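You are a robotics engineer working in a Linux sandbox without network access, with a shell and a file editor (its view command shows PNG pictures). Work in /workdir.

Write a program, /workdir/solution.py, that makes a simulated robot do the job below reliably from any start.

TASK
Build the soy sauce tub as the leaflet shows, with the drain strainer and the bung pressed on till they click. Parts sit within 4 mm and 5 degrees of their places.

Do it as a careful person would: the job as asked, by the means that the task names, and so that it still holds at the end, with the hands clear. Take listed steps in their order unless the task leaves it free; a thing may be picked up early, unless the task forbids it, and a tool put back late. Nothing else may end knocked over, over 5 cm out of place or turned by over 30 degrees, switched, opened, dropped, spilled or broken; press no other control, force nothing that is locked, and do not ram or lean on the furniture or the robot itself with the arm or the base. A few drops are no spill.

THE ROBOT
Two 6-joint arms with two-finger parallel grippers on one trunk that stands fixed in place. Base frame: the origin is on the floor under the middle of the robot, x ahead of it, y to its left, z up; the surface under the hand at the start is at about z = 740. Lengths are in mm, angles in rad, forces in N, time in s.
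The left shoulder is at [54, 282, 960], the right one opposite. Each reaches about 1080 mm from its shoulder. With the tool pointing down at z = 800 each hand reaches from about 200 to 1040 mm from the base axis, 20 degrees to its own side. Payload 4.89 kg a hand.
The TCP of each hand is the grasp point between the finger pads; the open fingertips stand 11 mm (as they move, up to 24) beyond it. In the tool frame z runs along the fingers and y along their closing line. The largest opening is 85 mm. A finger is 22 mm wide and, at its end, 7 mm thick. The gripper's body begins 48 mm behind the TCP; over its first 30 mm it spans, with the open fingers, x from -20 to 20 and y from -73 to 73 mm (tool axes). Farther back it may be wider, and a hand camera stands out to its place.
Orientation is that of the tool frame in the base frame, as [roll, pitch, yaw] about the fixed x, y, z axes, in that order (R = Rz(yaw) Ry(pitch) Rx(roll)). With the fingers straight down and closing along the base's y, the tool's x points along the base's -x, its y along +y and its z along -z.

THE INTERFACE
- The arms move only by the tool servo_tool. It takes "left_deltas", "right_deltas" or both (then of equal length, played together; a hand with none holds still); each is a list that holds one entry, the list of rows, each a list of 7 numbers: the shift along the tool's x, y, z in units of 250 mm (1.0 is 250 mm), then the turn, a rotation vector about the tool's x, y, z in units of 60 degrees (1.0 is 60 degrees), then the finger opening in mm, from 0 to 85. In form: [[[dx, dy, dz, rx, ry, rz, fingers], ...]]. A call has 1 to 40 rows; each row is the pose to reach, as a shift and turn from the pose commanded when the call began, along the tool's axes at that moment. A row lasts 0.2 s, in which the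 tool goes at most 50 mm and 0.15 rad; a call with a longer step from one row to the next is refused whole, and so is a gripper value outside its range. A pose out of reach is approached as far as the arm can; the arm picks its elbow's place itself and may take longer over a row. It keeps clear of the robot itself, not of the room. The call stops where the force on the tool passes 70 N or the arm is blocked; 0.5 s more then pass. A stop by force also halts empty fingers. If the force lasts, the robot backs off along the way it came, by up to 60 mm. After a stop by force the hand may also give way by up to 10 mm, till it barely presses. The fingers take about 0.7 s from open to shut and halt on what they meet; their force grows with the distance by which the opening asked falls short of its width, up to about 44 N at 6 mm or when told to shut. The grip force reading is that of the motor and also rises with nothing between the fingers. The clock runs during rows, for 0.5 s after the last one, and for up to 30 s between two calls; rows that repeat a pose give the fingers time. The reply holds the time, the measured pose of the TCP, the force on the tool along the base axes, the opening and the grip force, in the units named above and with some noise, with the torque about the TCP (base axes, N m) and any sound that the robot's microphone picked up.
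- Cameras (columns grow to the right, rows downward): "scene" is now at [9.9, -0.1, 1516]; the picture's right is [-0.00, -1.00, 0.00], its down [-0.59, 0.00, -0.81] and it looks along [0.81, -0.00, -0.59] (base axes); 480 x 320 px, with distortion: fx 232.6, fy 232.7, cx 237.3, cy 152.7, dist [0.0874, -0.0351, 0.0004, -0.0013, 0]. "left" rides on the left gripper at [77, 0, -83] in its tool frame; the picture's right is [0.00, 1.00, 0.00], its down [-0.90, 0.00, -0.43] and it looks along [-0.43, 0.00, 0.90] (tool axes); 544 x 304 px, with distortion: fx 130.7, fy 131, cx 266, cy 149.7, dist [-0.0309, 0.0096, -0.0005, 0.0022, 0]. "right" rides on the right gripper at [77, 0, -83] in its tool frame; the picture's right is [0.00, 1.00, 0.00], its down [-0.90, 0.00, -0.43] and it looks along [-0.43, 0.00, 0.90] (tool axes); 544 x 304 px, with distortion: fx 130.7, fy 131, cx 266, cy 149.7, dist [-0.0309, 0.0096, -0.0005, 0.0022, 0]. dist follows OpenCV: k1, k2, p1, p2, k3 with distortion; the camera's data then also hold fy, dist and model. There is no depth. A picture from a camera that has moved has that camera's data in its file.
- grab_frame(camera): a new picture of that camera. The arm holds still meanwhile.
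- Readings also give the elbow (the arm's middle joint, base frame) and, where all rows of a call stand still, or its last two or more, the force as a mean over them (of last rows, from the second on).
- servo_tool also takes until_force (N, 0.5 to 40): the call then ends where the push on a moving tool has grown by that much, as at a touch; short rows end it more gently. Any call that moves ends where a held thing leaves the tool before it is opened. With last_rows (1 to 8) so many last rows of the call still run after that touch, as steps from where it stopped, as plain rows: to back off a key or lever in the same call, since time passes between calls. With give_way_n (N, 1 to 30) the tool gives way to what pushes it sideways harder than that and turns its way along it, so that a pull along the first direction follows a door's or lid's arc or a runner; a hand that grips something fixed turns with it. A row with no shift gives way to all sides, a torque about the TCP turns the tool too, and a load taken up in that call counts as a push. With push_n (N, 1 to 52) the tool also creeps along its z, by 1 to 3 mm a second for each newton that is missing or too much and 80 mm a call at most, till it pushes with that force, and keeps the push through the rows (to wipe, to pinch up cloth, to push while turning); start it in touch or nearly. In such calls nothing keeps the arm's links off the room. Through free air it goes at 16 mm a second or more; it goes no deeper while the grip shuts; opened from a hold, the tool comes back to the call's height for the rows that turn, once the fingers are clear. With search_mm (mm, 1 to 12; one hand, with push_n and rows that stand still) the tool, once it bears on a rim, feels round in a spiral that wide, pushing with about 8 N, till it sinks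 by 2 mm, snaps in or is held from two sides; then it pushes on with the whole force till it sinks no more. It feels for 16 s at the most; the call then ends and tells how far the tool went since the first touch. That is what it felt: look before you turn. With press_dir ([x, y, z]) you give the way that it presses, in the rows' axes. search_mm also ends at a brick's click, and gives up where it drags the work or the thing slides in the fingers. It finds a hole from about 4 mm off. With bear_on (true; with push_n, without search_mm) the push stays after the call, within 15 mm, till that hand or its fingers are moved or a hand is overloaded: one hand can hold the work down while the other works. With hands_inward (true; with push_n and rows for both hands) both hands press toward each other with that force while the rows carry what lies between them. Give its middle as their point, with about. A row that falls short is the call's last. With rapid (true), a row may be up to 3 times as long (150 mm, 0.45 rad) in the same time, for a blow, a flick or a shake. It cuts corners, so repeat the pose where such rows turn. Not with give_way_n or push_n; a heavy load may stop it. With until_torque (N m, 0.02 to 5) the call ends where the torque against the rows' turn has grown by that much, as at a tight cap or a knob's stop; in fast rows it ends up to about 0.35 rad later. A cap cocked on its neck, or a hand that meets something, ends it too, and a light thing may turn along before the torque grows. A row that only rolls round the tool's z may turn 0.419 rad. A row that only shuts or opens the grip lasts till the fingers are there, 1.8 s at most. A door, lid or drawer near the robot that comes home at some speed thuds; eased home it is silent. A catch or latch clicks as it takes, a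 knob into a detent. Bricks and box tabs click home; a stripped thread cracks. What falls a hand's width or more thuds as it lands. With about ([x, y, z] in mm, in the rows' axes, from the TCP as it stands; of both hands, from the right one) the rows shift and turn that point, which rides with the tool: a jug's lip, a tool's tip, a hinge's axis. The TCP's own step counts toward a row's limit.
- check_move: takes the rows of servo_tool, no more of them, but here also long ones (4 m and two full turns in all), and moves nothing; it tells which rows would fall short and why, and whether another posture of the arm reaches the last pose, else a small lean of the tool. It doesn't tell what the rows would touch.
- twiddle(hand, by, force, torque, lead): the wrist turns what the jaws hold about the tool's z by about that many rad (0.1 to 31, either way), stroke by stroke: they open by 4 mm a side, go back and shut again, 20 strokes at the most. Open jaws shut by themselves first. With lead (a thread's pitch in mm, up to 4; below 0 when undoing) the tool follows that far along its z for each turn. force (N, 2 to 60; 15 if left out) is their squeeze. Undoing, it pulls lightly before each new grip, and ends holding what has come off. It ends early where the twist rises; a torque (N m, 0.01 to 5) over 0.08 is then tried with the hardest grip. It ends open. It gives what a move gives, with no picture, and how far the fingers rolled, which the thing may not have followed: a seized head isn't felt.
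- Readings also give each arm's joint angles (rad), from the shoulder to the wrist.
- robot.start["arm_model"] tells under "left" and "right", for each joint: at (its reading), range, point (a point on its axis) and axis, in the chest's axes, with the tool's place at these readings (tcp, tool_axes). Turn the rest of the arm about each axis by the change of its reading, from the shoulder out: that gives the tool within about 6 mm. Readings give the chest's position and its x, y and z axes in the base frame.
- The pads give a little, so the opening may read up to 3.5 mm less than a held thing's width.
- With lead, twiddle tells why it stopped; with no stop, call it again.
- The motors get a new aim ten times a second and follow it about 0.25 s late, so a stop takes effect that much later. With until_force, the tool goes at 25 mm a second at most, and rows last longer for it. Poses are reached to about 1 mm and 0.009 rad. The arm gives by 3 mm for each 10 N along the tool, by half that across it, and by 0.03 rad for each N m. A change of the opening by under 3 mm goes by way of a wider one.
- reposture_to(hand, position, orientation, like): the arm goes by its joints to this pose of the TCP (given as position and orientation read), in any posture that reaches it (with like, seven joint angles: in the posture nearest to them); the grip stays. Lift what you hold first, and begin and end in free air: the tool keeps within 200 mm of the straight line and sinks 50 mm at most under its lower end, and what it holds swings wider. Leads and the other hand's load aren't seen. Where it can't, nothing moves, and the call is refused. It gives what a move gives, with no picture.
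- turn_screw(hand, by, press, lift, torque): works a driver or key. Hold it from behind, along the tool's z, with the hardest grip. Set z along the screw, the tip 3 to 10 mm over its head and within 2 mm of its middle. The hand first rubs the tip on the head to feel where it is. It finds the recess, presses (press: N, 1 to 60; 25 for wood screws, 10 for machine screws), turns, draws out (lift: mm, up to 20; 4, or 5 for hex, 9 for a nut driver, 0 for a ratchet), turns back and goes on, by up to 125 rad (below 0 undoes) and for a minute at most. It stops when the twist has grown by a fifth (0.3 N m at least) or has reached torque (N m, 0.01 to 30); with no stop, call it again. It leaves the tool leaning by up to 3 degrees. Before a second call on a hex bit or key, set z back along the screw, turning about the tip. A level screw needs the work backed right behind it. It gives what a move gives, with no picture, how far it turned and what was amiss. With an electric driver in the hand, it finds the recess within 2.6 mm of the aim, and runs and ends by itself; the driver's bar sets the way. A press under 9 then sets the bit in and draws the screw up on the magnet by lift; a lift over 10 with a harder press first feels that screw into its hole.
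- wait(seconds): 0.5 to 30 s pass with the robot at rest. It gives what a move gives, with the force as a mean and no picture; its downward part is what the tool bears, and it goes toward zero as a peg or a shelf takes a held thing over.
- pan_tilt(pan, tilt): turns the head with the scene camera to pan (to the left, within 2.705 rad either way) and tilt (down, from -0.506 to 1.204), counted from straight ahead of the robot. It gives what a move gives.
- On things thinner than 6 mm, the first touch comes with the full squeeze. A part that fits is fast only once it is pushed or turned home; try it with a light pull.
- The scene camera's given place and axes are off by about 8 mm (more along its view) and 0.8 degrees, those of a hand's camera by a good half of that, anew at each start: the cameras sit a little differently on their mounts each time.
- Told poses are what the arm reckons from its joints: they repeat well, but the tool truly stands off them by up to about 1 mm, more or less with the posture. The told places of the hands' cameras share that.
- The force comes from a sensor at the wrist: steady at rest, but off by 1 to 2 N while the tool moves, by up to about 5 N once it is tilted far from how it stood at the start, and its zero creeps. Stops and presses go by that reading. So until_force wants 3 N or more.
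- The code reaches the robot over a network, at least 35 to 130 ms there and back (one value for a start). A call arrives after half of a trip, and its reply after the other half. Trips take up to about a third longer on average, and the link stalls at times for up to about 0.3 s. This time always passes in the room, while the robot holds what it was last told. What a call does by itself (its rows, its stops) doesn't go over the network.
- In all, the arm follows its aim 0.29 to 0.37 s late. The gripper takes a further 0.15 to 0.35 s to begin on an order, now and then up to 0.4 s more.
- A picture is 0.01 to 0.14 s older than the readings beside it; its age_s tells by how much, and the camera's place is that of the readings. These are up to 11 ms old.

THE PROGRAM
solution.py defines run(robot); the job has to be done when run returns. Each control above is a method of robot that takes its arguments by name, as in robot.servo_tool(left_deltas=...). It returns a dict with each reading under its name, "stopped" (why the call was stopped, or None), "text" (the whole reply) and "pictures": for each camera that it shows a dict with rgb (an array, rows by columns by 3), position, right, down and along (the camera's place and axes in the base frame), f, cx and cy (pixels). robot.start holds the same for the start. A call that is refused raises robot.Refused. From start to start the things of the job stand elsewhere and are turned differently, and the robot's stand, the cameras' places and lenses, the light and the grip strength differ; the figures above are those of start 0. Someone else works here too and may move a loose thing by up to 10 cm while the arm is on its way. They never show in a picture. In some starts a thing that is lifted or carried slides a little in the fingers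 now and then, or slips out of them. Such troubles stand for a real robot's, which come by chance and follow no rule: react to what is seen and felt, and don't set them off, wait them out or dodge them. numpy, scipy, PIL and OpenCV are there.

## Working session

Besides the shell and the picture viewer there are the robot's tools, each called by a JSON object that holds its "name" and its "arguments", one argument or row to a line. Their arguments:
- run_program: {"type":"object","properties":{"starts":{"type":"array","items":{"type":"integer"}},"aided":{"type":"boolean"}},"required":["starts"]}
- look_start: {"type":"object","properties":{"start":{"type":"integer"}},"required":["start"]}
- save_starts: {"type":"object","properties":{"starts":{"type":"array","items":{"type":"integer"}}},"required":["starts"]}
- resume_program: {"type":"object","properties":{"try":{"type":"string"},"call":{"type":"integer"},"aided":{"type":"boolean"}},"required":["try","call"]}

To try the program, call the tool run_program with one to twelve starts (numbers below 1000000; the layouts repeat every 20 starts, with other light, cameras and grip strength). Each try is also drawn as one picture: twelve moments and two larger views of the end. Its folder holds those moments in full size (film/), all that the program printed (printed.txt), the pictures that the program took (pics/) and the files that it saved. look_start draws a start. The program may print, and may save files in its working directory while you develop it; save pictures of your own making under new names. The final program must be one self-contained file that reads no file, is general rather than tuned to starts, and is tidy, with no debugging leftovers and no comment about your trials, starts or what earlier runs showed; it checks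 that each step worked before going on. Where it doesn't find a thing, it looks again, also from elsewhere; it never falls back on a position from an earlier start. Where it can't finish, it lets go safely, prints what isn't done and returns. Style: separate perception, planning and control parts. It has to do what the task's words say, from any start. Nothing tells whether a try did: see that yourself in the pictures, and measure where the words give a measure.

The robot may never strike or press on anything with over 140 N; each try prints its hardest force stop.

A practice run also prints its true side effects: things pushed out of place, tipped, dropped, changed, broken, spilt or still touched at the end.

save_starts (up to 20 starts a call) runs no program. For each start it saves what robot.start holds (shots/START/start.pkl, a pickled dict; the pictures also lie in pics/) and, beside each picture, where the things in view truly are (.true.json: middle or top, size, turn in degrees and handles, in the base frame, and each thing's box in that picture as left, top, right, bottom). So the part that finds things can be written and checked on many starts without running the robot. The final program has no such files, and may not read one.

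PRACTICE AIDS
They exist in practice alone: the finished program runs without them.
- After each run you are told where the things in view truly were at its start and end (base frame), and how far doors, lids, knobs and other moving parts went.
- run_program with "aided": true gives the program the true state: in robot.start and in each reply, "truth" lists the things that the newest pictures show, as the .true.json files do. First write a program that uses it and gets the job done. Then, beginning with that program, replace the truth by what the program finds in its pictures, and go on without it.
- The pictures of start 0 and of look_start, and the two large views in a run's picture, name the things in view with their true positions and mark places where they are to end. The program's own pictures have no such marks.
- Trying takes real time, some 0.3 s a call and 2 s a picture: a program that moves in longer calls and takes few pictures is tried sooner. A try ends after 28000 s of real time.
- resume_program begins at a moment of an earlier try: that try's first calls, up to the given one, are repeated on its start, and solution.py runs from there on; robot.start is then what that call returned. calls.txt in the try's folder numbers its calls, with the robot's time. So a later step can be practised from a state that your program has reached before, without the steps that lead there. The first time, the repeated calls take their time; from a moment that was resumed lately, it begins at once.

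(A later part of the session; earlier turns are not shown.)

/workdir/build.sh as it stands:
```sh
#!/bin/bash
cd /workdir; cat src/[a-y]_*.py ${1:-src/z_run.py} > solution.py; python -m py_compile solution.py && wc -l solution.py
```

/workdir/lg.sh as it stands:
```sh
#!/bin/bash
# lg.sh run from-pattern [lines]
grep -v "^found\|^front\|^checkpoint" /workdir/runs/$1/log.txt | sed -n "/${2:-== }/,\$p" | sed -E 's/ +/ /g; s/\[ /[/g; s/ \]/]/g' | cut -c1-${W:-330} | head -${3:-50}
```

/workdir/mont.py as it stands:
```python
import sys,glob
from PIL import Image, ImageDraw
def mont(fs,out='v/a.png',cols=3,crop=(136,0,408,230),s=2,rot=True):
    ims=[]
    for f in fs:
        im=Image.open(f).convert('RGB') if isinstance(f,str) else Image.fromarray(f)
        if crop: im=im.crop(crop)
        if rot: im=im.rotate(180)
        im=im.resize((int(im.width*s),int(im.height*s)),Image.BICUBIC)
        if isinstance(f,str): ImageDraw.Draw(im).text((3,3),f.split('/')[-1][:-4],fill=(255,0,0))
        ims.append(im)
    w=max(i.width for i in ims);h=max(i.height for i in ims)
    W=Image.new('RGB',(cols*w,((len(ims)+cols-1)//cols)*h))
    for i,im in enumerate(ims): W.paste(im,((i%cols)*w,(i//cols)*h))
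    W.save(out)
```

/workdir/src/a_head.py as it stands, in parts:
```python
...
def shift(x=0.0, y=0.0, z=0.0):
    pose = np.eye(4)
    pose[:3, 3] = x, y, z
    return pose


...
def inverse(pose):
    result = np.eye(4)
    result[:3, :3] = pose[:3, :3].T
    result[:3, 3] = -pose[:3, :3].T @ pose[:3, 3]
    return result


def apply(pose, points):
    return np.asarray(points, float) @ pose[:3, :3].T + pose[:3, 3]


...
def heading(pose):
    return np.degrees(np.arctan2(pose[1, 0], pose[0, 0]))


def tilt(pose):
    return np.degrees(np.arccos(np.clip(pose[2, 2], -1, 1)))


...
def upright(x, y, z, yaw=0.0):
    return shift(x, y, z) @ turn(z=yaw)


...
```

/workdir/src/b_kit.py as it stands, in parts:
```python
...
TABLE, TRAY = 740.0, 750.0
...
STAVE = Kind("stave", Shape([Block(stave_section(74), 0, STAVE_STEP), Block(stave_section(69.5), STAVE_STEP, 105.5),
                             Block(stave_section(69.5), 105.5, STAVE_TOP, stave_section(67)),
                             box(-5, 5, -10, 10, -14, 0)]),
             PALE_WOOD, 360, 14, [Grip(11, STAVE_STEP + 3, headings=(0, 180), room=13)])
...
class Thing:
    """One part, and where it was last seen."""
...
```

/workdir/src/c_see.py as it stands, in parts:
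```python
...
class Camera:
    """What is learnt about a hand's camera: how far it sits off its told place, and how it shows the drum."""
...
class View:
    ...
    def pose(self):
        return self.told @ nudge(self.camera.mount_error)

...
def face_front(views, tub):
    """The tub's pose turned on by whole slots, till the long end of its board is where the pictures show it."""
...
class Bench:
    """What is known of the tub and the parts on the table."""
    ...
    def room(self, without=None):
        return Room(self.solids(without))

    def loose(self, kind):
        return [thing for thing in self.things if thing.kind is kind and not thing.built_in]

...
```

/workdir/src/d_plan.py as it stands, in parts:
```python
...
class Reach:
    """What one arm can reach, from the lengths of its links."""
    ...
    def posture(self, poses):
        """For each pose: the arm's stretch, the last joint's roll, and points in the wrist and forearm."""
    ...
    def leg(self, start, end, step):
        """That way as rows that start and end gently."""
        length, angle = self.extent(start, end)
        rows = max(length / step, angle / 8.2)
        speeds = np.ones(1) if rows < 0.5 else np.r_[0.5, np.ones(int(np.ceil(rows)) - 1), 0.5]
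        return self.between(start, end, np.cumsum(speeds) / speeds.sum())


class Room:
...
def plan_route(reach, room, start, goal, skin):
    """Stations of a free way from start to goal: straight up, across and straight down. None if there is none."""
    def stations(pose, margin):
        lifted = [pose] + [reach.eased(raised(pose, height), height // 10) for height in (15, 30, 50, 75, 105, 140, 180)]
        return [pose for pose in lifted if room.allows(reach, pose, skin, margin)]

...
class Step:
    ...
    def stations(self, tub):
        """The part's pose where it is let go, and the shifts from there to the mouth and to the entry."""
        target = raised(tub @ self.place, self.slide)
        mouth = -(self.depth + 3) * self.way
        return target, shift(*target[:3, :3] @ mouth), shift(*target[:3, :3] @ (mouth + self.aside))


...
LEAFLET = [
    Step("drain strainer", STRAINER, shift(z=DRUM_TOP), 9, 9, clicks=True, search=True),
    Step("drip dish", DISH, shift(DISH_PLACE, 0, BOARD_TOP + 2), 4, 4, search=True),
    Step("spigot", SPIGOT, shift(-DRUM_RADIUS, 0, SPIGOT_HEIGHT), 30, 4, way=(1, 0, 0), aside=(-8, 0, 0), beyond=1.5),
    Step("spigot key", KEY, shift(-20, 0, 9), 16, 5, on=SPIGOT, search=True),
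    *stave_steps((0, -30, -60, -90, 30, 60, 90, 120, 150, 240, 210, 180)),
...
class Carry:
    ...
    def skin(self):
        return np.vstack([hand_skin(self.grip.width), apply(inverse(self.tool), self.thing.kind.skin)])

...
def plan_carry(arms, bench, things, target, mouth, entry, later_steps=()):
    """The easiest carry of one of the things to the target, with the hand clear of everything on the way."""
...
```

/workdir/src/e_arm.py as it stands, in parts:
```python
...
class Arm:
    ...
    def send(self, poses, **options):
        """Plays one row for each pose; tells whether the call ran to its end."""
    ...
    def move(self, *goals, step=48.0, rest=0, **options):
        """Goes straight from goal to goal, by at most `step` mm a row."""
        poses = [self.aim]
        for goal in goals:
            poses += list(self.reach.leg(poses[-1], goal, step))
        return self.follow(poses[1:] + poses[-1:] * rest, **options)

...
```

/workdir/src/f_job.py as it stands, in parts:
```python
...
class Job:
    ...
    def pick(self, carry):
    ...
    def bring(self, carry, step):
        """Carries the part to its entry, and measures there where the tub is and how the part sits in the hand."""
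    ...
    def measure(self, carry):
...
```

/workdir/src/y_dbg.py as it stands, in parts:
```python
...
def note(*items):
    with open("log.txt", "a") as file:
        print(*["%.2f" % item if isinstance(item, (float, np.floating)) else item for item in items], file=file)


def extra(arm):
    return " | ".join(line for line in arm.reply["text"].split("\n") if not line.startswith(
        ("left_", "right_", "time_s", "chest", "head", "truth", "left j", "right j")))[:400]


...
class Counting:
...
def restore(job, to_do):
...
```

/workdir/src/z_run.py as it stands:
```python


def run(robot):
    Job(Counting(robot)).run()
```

{"name": "run_program", "arguments": {
  "starts": [2,12,13,20],
  "aided": true
}}

```text
start 2: the program ran to its end; ended at 165 s after 96 calls; force stops 0; side effects: tub tap is still touched; picture: runs/016_start2/film.png
truly, at the start (base frame, mm): tub bottom middle [824.0, -30.0, 780.0], turned -95.0 degrees; stave middle [820.0, 355.0, 812.0], turned -90.0 degrees; stave middle [820.0, 307.0, 812.0], turned -90.0 degrees; stave middle [820.0, 259.0, 812.0], turned -90.0 degrees; stave middle [820.0, 211.0, 812.0], turned -90.0 degrees; stave middle [820.0, 163.0, 812.0], turned -90.0 degrees; stave middle [820.0, 115.0, 812.0], turned -90.0 degrees; stave middle [915.0, 355.0, 812.0], turned -90.0 degrees; stave middle [915.0, 307.0, 812.0], turned -90.0 degrees; stave middle [915.0, 259.0, 812.0], turned -90.0 degrees; stave middle [915.0, 211.0, 812.0], turned -90.0 degrees; stave middle [915.0, 163.0, 812.0], turned -90.0 degrees; stave middle [915.0, 115.0, 812.0], turned -90.0 degrees; broad hoop middle [871.0, -263.0, 763.0], turned -90.0 degrees; narrow hoop middle [701.0, -263.0, 758.0], turned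 -90.0 degrees; drip dish middle [738.0, 135.0, 757.0], turned -90.0 degrees
truly, at the end (base frame, mm): tub bottom middle [825.0, -31.0, 780.0], turned -95.0 degrees; stave middle [820.0, 355.0, 812.0], turned -90.0 degrees; stave middle [820.0, 307.0, 812.0], turned -90.0 degrees; stave middle [820.0, 259.0, 812.0], turned -90.0 degrees; stave middle [820.0, 211.0, 812.0], turned -90.0 degrees; stave middle [820.0, 163.0, 812.0], turned -90.0 degrees; stave middle [820.0, 115.0, 812.0], turned -90.0 degrees; stave middle [915.0, 355.0, 812.0], turned -90.0 degrees; stave middle [915.0, 307.0, 812.0], turned -90.0 degrees; stave middle [915.0, 259.0, 812.0], turned -90.0 degrees; stave middle [915.0, 211.0, 812.0], turned -90.0 degrees; stave middle [915.0, 163.0, 812.0], turned -90.0 degrees; stave middle [915.0, 115.0, 812.0], turned -90.0 degrees; broad hoop middle [871.0, -263.0, 763.0], turned -90.0 degrees; narrow hoop middle [701.0, -263.0, 758.0], turned -90.0 degrees; drip dish middle [737.0, -22.0, 763.0], turned -93.0 degrees
Stopped: the spigot won't go in. Not done: spigot, spigot key, stave 1, stave 2, stave 3, stave 4, stave 5, stave 6, stave 7, stave 8, stave 9, stave 10, stave 11, stave 12, broad hoop, narrow hoop, lid, bung.

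start 12: the program ran to its end; ended at 411 s after 217 calls; force stops 0; side effects: none; picture: runs/016_start12/film.png
truly, at the start (base frame, mm): tub bottom middle [790.0, -73.0, 780.0], turned -90.0 degrees; stave middle [820.0, 355.0, 812.0], turned -90.0 degrees; stave middle [820.0, 307.0, 812.0], turned -90.0 degrees; stave middle [820.0, 259.0, 812.0], turned -90.0 degrees; stave middle [820.0, 211.0, 812.0], turned -90.0 degrees; stave middle [820.0, 163.0, 812.0], turned -90.0 degrees; stave middle [820.0, 115.0, 812.0], turned -90.0 degrees; stave middle [915.0, 355.0, 812.0], turned -90.0 degrees; stave middle [915.0, 307.0, 812.0], turned -90.0 degrees; stave middle [915.0, 259.0, 812.0], turned -90.0 degrees; stave middle [915.0, 211.0, 812.0], turned -90.0 degrees; stave middle [915.0, 163.0, 812.0], turned -90.0 degrees; stave middle [915.0, 115.0, 812.0], turned -90.0 degrees; broad hoop middle [871.0, -263.0, 763.0], turned -90.0 degrees; narrow hoop middle [701.0, -263.0, 758.0], turned -90.0 degrees; drip dish middle [738.0, 135.0, 757.0], turned -90.0 degrees
truly, at the end (base frame, mm): tub bottom middle [790.0, -74.0, 780.0], turned -90.0 degrees; stave middle [820.0, 355.0, 812.0], turned -90.0 degrees; stave middle [820.0, 307.0, 812.0], turned -90.0 degrees; stave middle [820.0, 259.0, 812.0], turned -90.0 degrees; stave middle [826.0, -140.0, 860.0], turned -179.0 degrees; stave middle [859.0, -131.0, 860.0], turned -150.0 degrees; stave middle [883.0, -106.0, 860.0], turned -120.0 degrees; stave middle [915.0, 355.0, 812.0], turned -90.0 degrees; stave middle [915.0, 307.0, 812.0], turned -90.0 degrees; stave middle [871.0, 77.0, 756.0], turned -173.0 degrees; stave middle [883.0, -41.0, 860.0], turned -60.0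 degrees; stave middle [859.0, -17.0, 860.0], turned -30.0 degrees; stave middle [892.0, -73.0, 860.0], turned -90.0 degrees; broad hoop middle [871.0, -263.0, 763.0], turned -90.0 degrees; narrow hoop middle [701.0, -263.0, 758.0], turned -90.0 degrees; drip dish middle [701.0, -73.0, 763.0], turned -106.0 degrees
Stopped: a stave is nowhere to be seen. Not done: stave 7, stave 8, stave 9, stave 10, stave 11, stave 12, broad hoop, narrow hoop, lid, bung.

start 13: the program ran to its end; ended at 170 s after 104 calls; force stops 0; side effects: tub tap is still touched; picture: runs/016_start13/film.png
truly, at the start (base frame, mm): tub bottom middle [834.0, -74.0, 780.0], turned -90.0 degrees; stave middle [820.0, 355.0, 812.0], turned -90.0 degrees; stave middle [820.0, 307.0, 812.0], turned -90.0 degrees; stave middle [820.0, 259.0, 812.0], turned -90.0 degrees; stave middle [820.0, 211.0, 812.0], turned -90.0 degrees; stave middle [820.0, 163.0, 812.0], turned -90.0 degrees; stave middle [820.0, 115.0, 812.0], turned -90.0 degrees; stave middle [915.0, 355.0, 812.0], turned -90.0 degrees; stave middle [915.0, 307.0, 812.0], turned -90.0 degrees; stave middle [915.0, 259.0, 812.0], turned -90.0 degrees; stave middle [915.0, 211.0, 812.0], turned -90.0 degrees; stave middle [915.0, 163.0, 812.0], turned -90.0 degrees; stave middle [915.0, 115.0, 812.0], turned -90.0 degrees; broad hoop middle [871.0, -263.0, 763.0], turned -90.0 degrees; narrow hoop middle [701.0, -263.0, 758.0], turned -90.0 degrees; drip dish middle [738.0, 135.0, 757.0], turned -90.0 degrees
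truly, at the end (base frame, mm): tub bottom middle [836.0, -73.0, 780.0], turned -90.0 degrees; stave middle [820.0, 355.0, 812.0], turned -90.0 degrees; stave middle [820.0, 307.0, 812.0], turned -90.0 degrees; stave middle [820.0, 259.0, 812.0], turned -90.0 degrees; stave middle [820.0, 211.0, 812.0], turned -90.0 degrees; stave middle [820.0, 163.0, 812.0], turned -90.0 degrees; stave middle [820.0, 115.0, 812.0], turned -90.0 degrees; stave middle [915.0, 355.0, 812.0], turned -90.0 degrees; stave middle [915.0, 307.0, 812.0], turned -90.0 degrees; stave middle [915.0, 259.0, 812.0], turned -90.0 degrees; stave middle [915.0, 211.0, 812.0], turned -90.0 degrees; stave middle [915.0, 163.0, 812.0], turned -90.0 degrees; stave middle [915.0, 115.0, 812.0], turned -90.0 degrees; broad hoop middle [871.0, -263.0, 763.0], turned -90.0 degrees; narrow hoop middle [701.0, -263.0, 758.0], turned -90.0 degrees; drip dish middle [748.0, -74.0, 763.0], turned -89.0 degrees
Stopped: the spigot won't go in. Not done: spigot, spigot key, stave 1, stave 2, stave 3, stave 4, stave 5, stave 6, stave 7, stave 8, stave 9, stave 10, stave 11, stave 12, broad hoop, narrow hoop, lid, bung.

start 20: the program ran to its end; ended at 501 s after 284 calls; force stops 0; side effects: stave board tipped; stave board on the floor; tub lid on the floor; picture: runs/016_start20/film.png
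truly, at the start (base frame, mm): tub bottom middle [836.0, -36.0, 780.0], turned -81.0 degrees; stave middle [819.0, 354.0, 812.0], turned -90.0 degrees; stave middle [819.0, 306.0, 812.0], turned -90.0 degrees; stave middle [819.0, 258.0, 812.0], turned -90.0 degrees; stave middle [819.0, 210.0, 812.0], turned -90.0 degrees; stave middle [818.0, 162.0, 812.0], turned -90.0 degrees; stave middle [818.0, 114.0, 812.0], turned -90.0 degrees; stave middle [914.0, 354.0, 812.0], turned -90.0 degrees; stave middle [914.0, 306.0, 812.0], turned -90.0 degrees; stave middle [914.0, 258.0, 812.0], turned -90.0 degrees; stave middle [914.0, 210.0, 812.0], turned -90.0 degrees; stave middle [913.0, 162.0, 812.0], turned -90.0 degrees; stave middle [913.0, 114.0, 812.0], turned -90.0 degrees; broad hoop middle [868.0, -255.0, 763.0], turned -89.0 degrees; narrow hoop middle [698.0, -259.0, 758.0], turned -89.0 degrees; drip dish middle [736.0, 134.0, 757.0], turned -90.0 degrees
truly, at the end (base frame, mm): tub bottom middle [835.0, -37.0, 780.0], turned -81.0 degrees; stave middle [665.0, -59.0, 765.0], turned 110.0 degrees; stave middle [917.0, 81.0, 763.0], turned 68.0 degrees; stave middle [882.0, -96.0, 860.0], turned -170.0 degrees; stave middle [707.0, -33.0, 764.0], turned -37.0 degrees; stave middle [913.0, -82.0, 860.0], turned -140.0 degrees; stave middle [932.0, -55.0, 860.0], turned -111.0 degrees; stave middle [936.0, -21.0, 860.0], turned -82.0 degrees; stave middle [870.0, 224.0, 748.0], turned -109.0 degrees; stave middle [831.0, 196.0, 748.0], turned 59.0 degrees; stave middle [894.0, 30.0, 860.0], turned -21.0 degrees; stave middle [922.0, 10.0, 860.0], turned -51.0 degrees; stave middle [940.0, 101.0, 748.0], turned 71.0 degrees; broad hoop middle [868.0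, -255.0, 763.0], turned -89.0 degrees; narrow hoop middle [698.0, -259.0, 758.0], turned -89.0 degrees; drip dish middle [749.0, -52.0, 763.0], turned -94.0 degrees
Stopped: a stave is nowhere to be seen. Not done: stave 7, stave 8, stave 9, stave 10, stave 11, stave 12, broad hoop, narrow hoop, lid, bung.
```

```bash
cd /workdir; W=170 ./lg.sh 016_start20 "== stave 1" 400 | grep -v "^ view\|^tub \|^before" | awk '/== stave 5/{f=1} f' | head -70; grep -n "heard\|STOP" runs/016_start20/log.txt | cut -c1-160 | head -20
```

```text
== stave 5 left [911.9 162.3] 30.00 289.90
gripped 11.20 [0.3 -0. 0.2] [0.7 -0.7 1.4]
in hand 0.90 0.88 [0.2 -0.3 0.5 -0.4 0.1 -0.4]
mouth 0 [0.7 -0.2 -0.3] [0.3 -0.6 0.5]
push 10 1.87 [0.3 0.4 1.9] [0.2 -1. 2.1]
push 17.00 1.67 [0.4 0.3 1.7] [-3.3 1.7 16.1]
after 0.85 [-0. -0.6 1.1 -0.5 0.4 0.3]
 truth stave [0.6 0.5 0.6] -0.37 [37.0, 16.0, 124.0] tub [-0.2 1.6 0.6]
== stave 6 left [912. 210.2] 20.00 312.10
gripped 11.20 [-0. -0.7 0.1] [0.7 -0.6 0.2]
in hand 0.95 0.76 [0.5 0.1 1. -0. 0. 0.7]
mouth 0 [0.3 0.6 0.1] [0.3 -0.6 -0.4]
push 10 1.37 [0.1 0.6 1.4] [0.3 -1. 1.7]
push 17.00 1.27 [-0.2 0.6 1.3] [-1. -0.2 15.2]
after 0.92 [-0.5 -0.7 1.9 -0.7 0.1 -0.3]
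 truth stave [-0.7 0.4 0.] -0.41 [37.0, 16.0, 124.0] tub [-0.8 1.1 0.2]
== stave 7 left [911.4 258.3] 15.00 333.40
gripped 11.20 [0.4 -0.4 -0.2] [0.3 0.4 -0.2]
heard thud, thud, thud, thud
STOP stopped in row 19 (left hand): the held thing left the tool; the commanded pose is now the measured one [-0.2 -0.4 0.5]
DROPPED [844. 35.7 856.4] of: [3.491, -2.443]
chest position: [-0.2, -0.0, 960.1]
chest axes: [[1.0, -0.0002, 0.0004], [0.0002, 1.0, 0.0], [-0.0004, 0.0, 1.0]]
head pan, tilt: [-0.072, 0.794]
heard: thud, thud, thud, thud
stopped in row 19 (left hand): the held thing left the tool; the commanded pose is now the measured one
heard thud
== stave 7 left [910.5 114.4] 40.00 349.20
== stave 7 left [816.8 305.4] 10.00 379.90
== stave 7 left [911.1 306.1] 15.00 431.90
47:STOP stopped in row 10 (right hand): the held thing left the tool; the commanded pose is now the measured one [ 1.2 -2.2 -1.7]
64:heard snap
80:STOP stopped in row 2 (left hand): it sank and bears again, or is held from two sides; the commanded pose is now the measured one [-1.  -0.6  0.7]
167:heard thud
168:STOP stopped in row 13 (left hand): the held thing left the tool; the commanded pose is now the measured one [-0.8  0.3  0.2]
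173:heard: thud
230:heard thud, thud, thud, thud
231:STOP stopped in row 19 (left hand): the held thing left the tool; the commanded pose is now the measured one [-0.2 -0.4  0.5]
236:heard: thud, thud, thud, thud
238:heard thud
```

View /workdir/runs/016_start20/film.png

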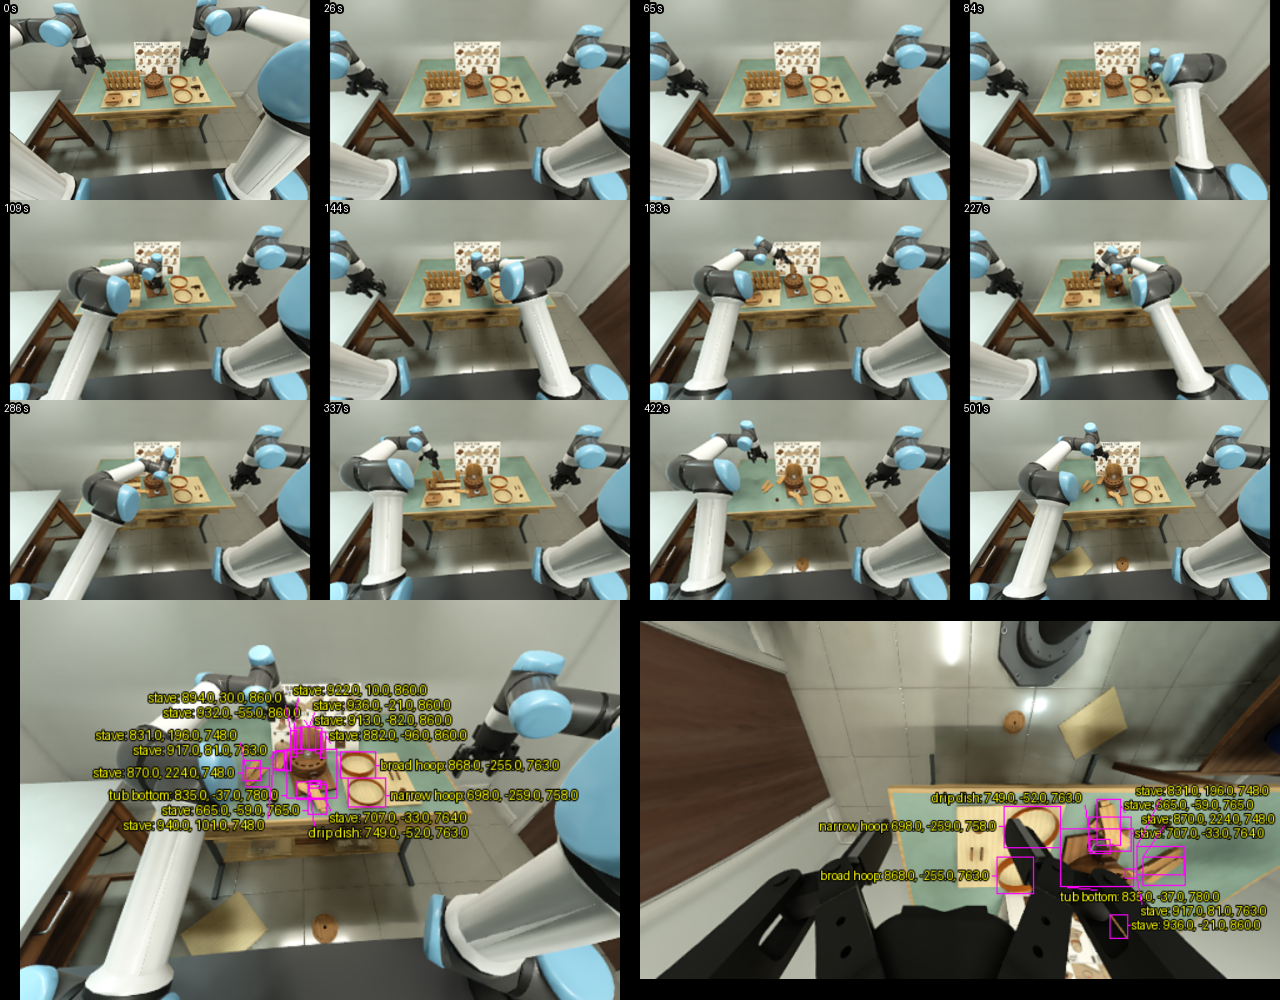

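```bash
cd /workdir && F() { sed -n "$2" runs/$1/log.txt | grep -v "^chest\|^head\|^stopped\|^heard:\|^checkp" | sed -E 's/ +/ /g; s/\[ /[/g; s/ \]/]/g' | cut -c1-170; }; F 016_start20 42,62p; echo ...; F 016_start20 160,182p; echo ...; F 016_start20 226,231p; echo; grep -n "heard\|STOP\|DROP" runs/016_start12/log.txt | cut -c1-130; ls runs/016_start20/film
```

```text
== drain strainer right [904.3 -403.9] 10.00 26.20
 view 15 67.70
before pick 0.64 [-0.3 -0.3 -0. 0. 0. 0.3]
gripped 35.50 [0.6 -0.1 1.1] [0.5 -0.4 0.2]
STOP stopped in row 10 (right hand): the held thing left the tool; the commanded pose is now the measured one [1.2 -2.2 -1.7]
DROPPED [885.8 -197.2 823.5] turn about the tool's z of: [3.491, -2.618]
 view 16 76.20
 view 17 77.80
found drain strainer 0.70 [887.9 -369.3 750.3] 1.19
== drain strainer right [887.9 -369.3] 10.00 77.80
 view 18 81.10
before pick 0.69 [0.3 0.1 -0.3 0. 0. 0.3]
gripped 35.50 [-0.5 0.4 -0.3] [0.5 -0.4 0.3]
 view 19 89.30
in hand 0.74 0.76 [1.6 -1.6 -1.3 0.9 0.7 -0.1]
tub 0.89 [0.5 -0. 0.9 0. -0. -0.2]
...
after 0.81 [-0.2 0.7 -0.4 -0.2 0.1 -0.2]
 truth stave [-0.3 -1.5 -0.3] -0.21 [37.0, 16.0, 124.0] tub [-1. -0.1 -0.2]
== stave 4 left [816.3 210.1] 40.00 197.60
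 view 39 248.10
before pick 0.78 [0.7 -1.2 -0.3 0. 0. 2.1]
gripped 11.20 [0.5 0.2 0.1] [-2. 2. -0.4]
heard thud
STOP stopped in row 13 (left hand): the held thing left the tool; the commanded pose is now the measured one [-0.8 0.3 0.2]
DROPPED [837. 24.4 881.9] he tool's z of: [4.189, -1.745]
 view 40 258.40
 view 41 260.20
found stave 0.46 [882.5 211.7 753.8] 162.77
 view 42 263.20
 view 43 265.20
found stave 0.67 [976.7 -11. 753.9] 94.49
== stave 4 left [817.2 257.7] 40.00 265.20
 view 44 271.50
...
== stave 7 left [911.4 258.3] 15.00 333.40
 view 53 336.80
before pick 0.81 [0.6 2.3 0.2 0. 0. 2.9]
gripped 11.20 [0.4 -0.4 -0.2] [0.3 0.4 -0.2]
heard thud, thud, thud, thud
STOP stopped in row 19 (left hand): the held thing left the tool; the commanded pose is now the measured one [-0.2 -0.4 0.5]

51:heard snap
67:STOP stopped in row 2 (left hand): it sank and bears again, or is held from two sides; the commanded pose is now the measured o
213:heard thud
214:STOP stopped in row 19 (left hand): the held thing left the tool; the commanded pose is now the measured one [-0.4  1.1 -0.1]
215:DROPPED [806.4  -6.9 834.2] ts allow a turn about the tool's z of: [3.316, -2.618]
219:heard: thud
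00_0s.png
01_26s.png
02_65s.png
03_84s.png
04_109s.png
05_144s.png
06_183s.png
07_227s.png
08_286s.png
09_337s.png
10_422s.png
11_501s.png
```

```bash
cd /workdir && cat >> dev.py <<'EOF'
KINDS={s.kind.name:s.kind for s in LEAFLET}
def loadcp(run,k):
    st=pickle.load(open(f'/workdir/runs/{run}/cp{k}.pkl','rb')); b=Bench(); b.tub=st['tub']
    for n,r in st['things']:
        b.things.append(Thing(KINDS[n],None)); vars(b.things[-1]).update(r)
    class A: pass
    arms=[]
    for side,(aim,op,cam,pk) in zip(('right','left'),st['arms']):
        a=A(); a.side=side; a.aim=aim; a.opening=op; a.reach=Reach(side); a.camera=Camera(); vars(a.camera).update(cam); arms.append(a)
    return b,arms
def truth(run,n):
    t=pickle.load(open(f'/workdir/runs/{run}/v{n}.pkl','rb'))['truth']; return t['things'] if isinstance(t,dict) else t
EOF
cat > t18.py <<'EOF'
from dev import *
for run,k in (('016_start20',7),('016_start20',10),('016_start12',10)):
    b,arms=loadcp(run,k); step=LEAFLET[k]
    c=plan_carry(arms,b,b.loose(STAVE),*step.stations(b.tub),[l for l in LEAFLET[k+1:] if l.kind is STAVE])
    t,_,e=step.stations(b.tub); pick=c.thing.pose@c.tool
    way=plan_route(c.arm.reach,b.room(c.thing),pick,e@t@c.spin@c.tool,c.skin())
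    print(run,k,c.thing.pose[:3,3],heading(c.thing.pose),c.arm.reach.posture(pick[None])[:2])
    p=pick
    for w in way:
        q=w@inverse(c.tool); print('   ',q[:3,3],round(tilt(q),1),round(heading(q)),len(c.arm.reach.leg(p,w,48)),c.arm.reach.posture(w[None])[:2]); p=w
for run,ns in (('016_start20',(39,40,41,53,54)),):
    for n in ns: print(n,[(t['name'][:5],[int(x) for x in t['centre']],int(t['yaw']),t['tilt']) for t in truth(run,n) if t['centre'][2]!=860 and 'hoop' not in t['name'] and 'tub b' not in t['name']])
EOF
python t18.py; W=150 ./lg.sh 016_start12 "== stave 7" 12
```

```text
016_start20 7 [816.32 210.14 765.47] -2.391124162620812 (array([741.52]), array([-109.6]))
    [816.32 210.14 905.47] 0.0 -2 4 (array([777.07]), array([-109.6]))
    [ 864.61 -100.09  865.28] 0.1 -81 11 (array([759.25]), array([-33.38]))
    [ 864.61 -100.09  835.28] 0.1 -81 2 (array([754.]), array([-33.38]))
016_start20 10 [911.38 258.26 765.78] 0.693403697856837 (array([760.49]), array([92.04]))
    [911.38 258.26 905.78] 0.0 1 4 (array([800.22]), array([92.04]))
    [842.47  32.84 849.95] 0.1 99 14 (array([742.18]), array([-28.25]))
    [842.47  32.84 834.95] 0.1 99 1 (array([738.04]), array([-28.25]))
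016_start12 10 [912.88 257.51 765.08] -0.1268473622772587 (array([766.24]), array([91.25]))
    [914.43 257.21 905.09] 1.0 0 4 (array([801.26]), array([91.31]))
    [807.18  -6.81 849.67] 0.2 90 13 (array([746.14]), array([-21.33]))
    [807.18  -6.81 834.67] 0.2 90 1 (array([741.81]), array([-21.33]))
39 [('stave', [819, 354, 812], -90, 0), ('stave', [819, 306, 812], -90, 0), ('stave', [819, 258, 812], -90, 0), ('stave', [819, 210, 812], -90, 0), ('stave', [914, 306, 812], -90, 0), ('stave', [914, 258, 812], -90, 0), ('stave', [914, 210, 812], -90, 0), ('stave', [913, 162, 812], -90, 0), ('stave', [913, 114, 812], -90, 0), ('drip ', [748, -50, 763], -94, 0)]
40 [('stave', [819, 354, 812], -90, 0), ('stave', [819, 306, 812], -90, 0), ('stave', [819, 258, 812], -90, 0), ('stave', [768, 74, 761], -12, 86), ('stave', [914, 306, 812], -90, 0), ('stave', [914, 258, 812], -90, 0), ('stave', [914, 210, 812], -90, 0), ('stave', [913, 162, 812], -90, 0), ('stave', [913, 114, 812], -90, 0), ('drip ', [748, -50, 763], -94, 0)]
41 [('stave', [819, 354, 812], -90, 0), ('stave', [819, 306, 812], -90, 0), ('stave', [819, 258, 812], -90, 0), ('stave', [768, 74, 761], -12, 86), ('stave', [914, 306, 812], -90, 0), ('stave', [914, 258, 812], -90, 0), ('stave', [914, 210, 812], -90, 0), ('stave', [913, 162, 812], -90, 0), ('stave', [913, 114, 812], -90, 0), ('drip ', [748, -50, 763], -94, 0)]
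53 [('stave', [819, 354, 812], -90, 0), ('stave', [819, 306, 812], -90, 0), ('stave', [768, 74, 761], -12, 86), ('stave', [914, 306, 812], -90, 0), ('stave', [914, 258, 812], -90, 0), ('stave', [913, 114, 812], -90, 0), ('drip ', [748, -50, 763], -94, 0)]
54 [('stave', [665, -59, 765], 110, 73), ('stave', [917, 81, 763], 68, 93), ('stave', [707, -33, 764], -37, 103), ('stave', [870, 224, 748], -109, 90), ('stave', [831, 196, 748], 59, 90), ('stave', [940, 101, 748], 71, 90), ('drip ', [749, -52, 763], -94, 0)]
== stave 7 left [912.9 257.5] 10.00 323.50
 view 47 326.80
before pick 0.70 [0.6 0.6 -0. 0. 0. -1.3]
gripped 10.90 [0.5 0.4 -0.4] [-1.4 0.6 -0.1]
heard thud
STOP stopped in row 19 (left hand): the held thing left the tool; the commanded pose is now the measured one [-0.4 1.1 -0.1]
DROPPED [806.4 -6.9 834.2] ts allow a turn about the tool's z of: [3.316, -2.618]
chest position: [0.0, 0.0, 959.8]
chest axes: [[1.0, 0.0, 0.0], [0.0, 1.0, 0.0], [0.0, 0.0, 1.0]]
head pan, tilt: [-0.009, 0.621]
heard: thud
stopped in row 19 (left hand): the held thing left the tool; the commanded pose is now the measured one
```

```bash
cd /workdir
W=130 ./lg.sh 016_start2 "== spigot " 34 | grep -v "^ view"; echo; W=130 ./lg.sh 016_start13 "== spigot " 22| grep -v "^ view"; for s in 12 20; do echo; W=130 ./lg.sh 016_start$s "== spigot " 60 | sed '/== stave/,$d' | grep -v "^ view\|^mouth"; done
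```

```text
== spigot right [787.8 -381.] 0.00 89.20
before pick 0.96 [-0.1 -1.1 -0.1 0. 0. -0.1]
gripped 22.10 [0. 0.4 0.8] [0.2 0.4 0.7]
in hand 0.77 0.50 [0.4 0.3 -0.3 -0. 0.7 -0.]
tub 0.80 [0.8 1. 0.2 -0. -0.1 0.1]
mouth 0 [0.3 0.1 -0.6] [-0.4 0.6 0.3]
push 4 30.96 [-30.8 2.9 -0.8] [-0.5 0.3 0.3]
in hand 0.84 0.47 [-0.3 -0.3 0.3 -0.1 0.2 0.2]
tub 0.75 [0.1 -0.2 0.2 0. -0. 0.]
mouth 1 [0.3 -0.6 0.2] [-0.4 0.6 0.5]
push 4 31.69 [-31.6 2.6 0.3] [-1.4 -0.2 1.2]
mouth 2 [0. -0.6 0.1] [0.4 -0.1 -0.2]
push 4 30.39 [-30.3 2.9 0.4] [1.5 3.3 -0.8]
mouth 3 [-0.7 -1.1 0.] [0.2 0.3 0.2]
push 4 30.62 [-30.6 1.9 -0.7] [0.3 1.4 -0.5]
in hand 0.82 0.45 [-0.7 0.2 0.4 0.1 0.2 0.]
tub 0.77 [0.2 -0. 0.2 0. -0.1 -0.]
mouth 4 [-0.7 -0.6 -0.9] [-3.5 0.5 0.3]
push 4 33.28 [-33.2 2.3 -0.6] [-0.5 0.9 0.2]
mouth 5 [-0.3 0.3 0.3] [0. 0. 0.4]
push 4 32.10 [-32. 3. 0.3] [-0.4 -0.2 0.5]
mouth 6 [-0.2 -0.4 0.5] [-0.2 0.5 0.3]
push 4 31.60 [-31.5 3. 0.7] [0.2 -0.3 0.3]
in hand 0.90 0.45 [0.8 -0. -0.6 -0. -0.2 0.1]
tub 0.76 [0.6 0.7 0.1 0. -0.1 0.2]
mouth 7 [0.4 -0.2 -0.1] [-0.8 0.3 0.3]
push 4 31.36 [-31.3 2.2 -0.6] [-0.8 0.8 -0.5]
mouth 8 [0.3 -0.7 0.2] [0.2 0.2 0.1]
push 4 31.20 [-31.2 1.6 0.1] [-0.6 -0.6 0.4]

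== spigot right [786.6 -380.5] 0.00 101.10
before pick 0.87 [-0.5 -0.8 -0.1 0. 0. -0.2]
gripped 22.10 [0.3 -0.2 -0.3] [-0.2 -0.6 -0.2]
in hand 0.57 0.44 [-0.9 0.1 -0.4 -0. 1.5 0.1]
SLID? 0.72 [-3. 0. 1.3 0.1 2.9 0.3]
tub 0.62 [1.3 0.1 -0.2 0. -0. -0.3]
mouth 0 [-0.4 0.3 -0.1] [0.4 -1. -0.3]
push 4 31.73 [-31.7 -0.4 0.2] [-0.4 -0.8 -0.4]
in hand 0.75 0.44 [1.3 0.2 -1. -0.1 -0.7 0.1]
tub 0.75 [1.6 1.3 -0.3 -0. -0.1 0.6]
mouth 1 [-0.4 0. -0.2] [-0.1 -0.7 -0.1]
push 4 32.00 [-32. -0. -0.4] [-0.1 -1.1 -0.6]
mouth 2 [0.2 0.5 -0.1] [0.1 -0.1 -0.3]
push 4 31.60 [-31.6 0.7 -0.1] [0.4 0.5 -0.8]
mouth 3 [0.2 -0.9 0.3] [-0.1 -1. -0.9]
push 4 32.10 [-32.1 -0.6 -0.1] [-0.1 -0.1 -2.]
in hand 0.78 0.50 [-0.3 -0.5 0.1 0. 0.3 -0.5]
tub 0.76 [0.4 0. -0.3 -0. -0.1 0.]

== spigot right [787.9 -379.7] 0.00 87.60
before pick 0.90 [-0.3 -0.5 -0.2 0. 0. -0.]
gripped 22.10 [0.8 -0.2 0.3] [0.6 -0.1 -0.1]
in hand 0.69 0.49 [-0.3 0.2 0.3 0.1 1.2 0.]
tub 0.82 [1.2 3.2 0.1 -0. -0. 0.6]
push 4 30.88 [-30.9 0.2 0.2] [1.5 -0.9 -1.4]
in hand 0.79 0.54 [0.2 0.1 -0.6 -0.1 0. -0.1]
tub 0.82 [0.2 -0.1 0.1 0. -0. -0.1]
push 4 32.37 [-32.4 0.3 0.3] [-1.2 0.2 -0.1]
push 4 2.97 [-3. 0.3 -0.] [-1.1 0.4 -0.7]
push 6.80 2.87 [-2.9 0.4 -0.] [-1.3 0.3 -0.4]
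tub 0.86 [-0.8 -0.6 -0.2 0. -0. -0.2]
after 0.94 [-2. -0.5 -0.3 0.2 -0.4 0.4]
 truth drip dish [-34.6 -1.3 -20.8] -15.87 [48.0, 48.0, 14.0] tub [-1.6 -1.1 0.2]
== spigot key right [685.5 -409.1] 0.00 144.80
before pick 0.82 [2.3 -0. -0.1 0. 0. 0.5]
gripped 31.90 [-0.1 -0. -0.2] [-0.3 -0.4 0.3]
in hand 0.69 0.17 [0.6 -0. -0.2 -0.2 0.4 0.5]
tub 0.81 [-0.2 0.2 -0.3 0. 0. -0.]
push 5 16.56 [-0.1 0.5 16.6] [-0.5 -0.4 1.1]
SEARCH [-7.8 -0.4 -1.9] [-9.1 -0.1 9.3] the right tool went since the first touch: [-7.6, -1.0, -1.1]
push 5 -1.54 [-6. -0.2 -1.5] [-1.4 -0.8 1.8]
tub 0.85 [0.3 -0.5 -0.1 0. 0. 0.3]
after 0.71 [-2.6 0.6 -0.6 -0.1 -0.2 0.3]
 truth drip dish [-21.6 0. -31.] -16.10 [48.0, 48.0, 14.0] tub [-1.6 -1.7 0.]

== spigot right [787.8 -374.6] 0.00 99.60
before pick 0.83 [-0.3 -0.5 -0.1 0. 0. -0.1]
gripped 22.10 [-0.7 0.5 0.6] [0.3 0. -0.3]
in hand 0.81 0.37 [0.4 0.2 -0.1 0.1 0.9 0.2]
tub 0.79 [1. 0.6 0.5 -0. 0. -0.1]
push 4 3.46 [-3.3 -1.1 0.5] [-1. 0. -0.7]
push 6.80 3.35 [-3.2 -1. 0.5] [-1.3 -0.4 -0.8]
tub 0.86 [-0.7 -0.5 0. 0. 0. -0.1]
after 0.96 [-2.4 -0.4 0.2 0.3 -0.6 -0.2]
 truth drip dish [-35. 0.2 -21.1] -13.23 [48.0, 48.0, 14.0] tub [-2.9 -0.4 -0.]
== spigot key right [689.4 -406.1] 0.00 148.30
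before pick 0.78 [-0.7 0. -0.1 0. 0. 0.5]
gripped 32.00 [0.6 0. 0.4] [0.2 -0.1 0.]
in hand 0.65 0.16 [0.8 -0. -0.8 -0. -0.4 0.1]
tub 0.85 [-0.2 0. 0.2 0. 0.1 -0.]
push 5 -0.50 [-0.5 -0.9 -0.5] [0.4 0. 0.9]
tub 0.74 [-0.8 0.3 0.3 0. 0. 0.1]
after 0.65 [-0.1 -0.7 -0.4 0. 0.3 0.1]
 truth drip dish [-20.6 0.4 -31.4] -13.31 [48.0, 48.0, 14.0] tub [-1.8 -0.5 -0.4]
```

```bash
cd /workdir && grep checkpoint runs/016_start2/log.txt runs/016_start13/log.txt | tr '\n' ' '; cat > x/e9.py <<'EOF'


def run(robot):
    job = Job(Counting(robot)); to_do = list(LEAFLET); restore(job, to_do); step = to_do[0]; bench = job.bench
    carry = plan_carry(job.arms, bench, bench.loose(step.kind), *step.stations(bench.tub)); arm = carry.arm
    job.pick(carry); nominal = carry.tool; job.bring(carry, step)
    tub = upright(*bench.tub[:2, 3], TABLE, heading(bench.tub)); target, mouth, _ = step.stations(tub)
    place = target @ nominal; np.set_printoptions(precision=2)
    note("believed tip aim", apply(inverse(target), apply(step.stations(bench.tub)[0] @ carry.tool @ inverse(nominal), (30, 0, 0))))
    tip = lambda: apply(inverse(target), apply(arm.pose @ inverse(nominal), (30, 0, 0)))
    pickle.dump((target, nominal), open("ref.pkl", "wb"))
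    for z in (0, 0.8, -0.8, 1.6, -1.6):
        for y in (0, 0.8, -0.8, 1.6, -1.6):
            at = lambda x, dy=0, dz=0: target @ shift(x, y + dy, z + dz) @ nominal
            arm.move(at(-39, -2, -2), at(-35), step=4, rest=2); a = tip()
            arm.move(at(-27), step=2, rest=1, until_force=3); b = tip()
            note("poke", y, z, a, b, "IN" if b[0] > 1.5 else "")
            arm.move(shift(*target[:3, 0] * -7) @ arm.aim, rest=1)
    arm.move(target @ shift(-40, 0, 0) @ nominal, rest=2); job.measure(carry)
    for y, z in ((2, 2), (-2, -2)):
        arm.move(target @ shift(-35, y, z) @ nominal, rest=2); t0 = arm.reply["time_s"]
        arm.send([arm.aim] * 2, push_n=3, search_mm=4, press_dir=(target[:3, 0] @ arm.aim[:3, :3]).tolist())
        note("SEARCH", tip(), arm.force, arm.reply["time_s"] - t0, extra(arm))
        arm.move(shift(*target[:3, 0] * -(tip()[0] + 10)) @ arm.aim, step=5, rest=2); job.measure(carry)
EOF
./build.sh x/e9.py; echo /workdir/runs/016_start2/cp2.pkl > resume.txt
```

```text
runs/016_start2/log.txt:checkpoint 0 call 32 runs/016_start2/log.txt:checkpoint 1 call 44 runs/016_start2/log.txt:checkpoint 2 call 59 runs/016_start13/log.txt:checkpoint 0 call 32 runs/016_start13/log.txt:checkpoint 1 call 54 runs/016_start13/log.txt:checkpoint 2 call 67 1448 solution.py
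```

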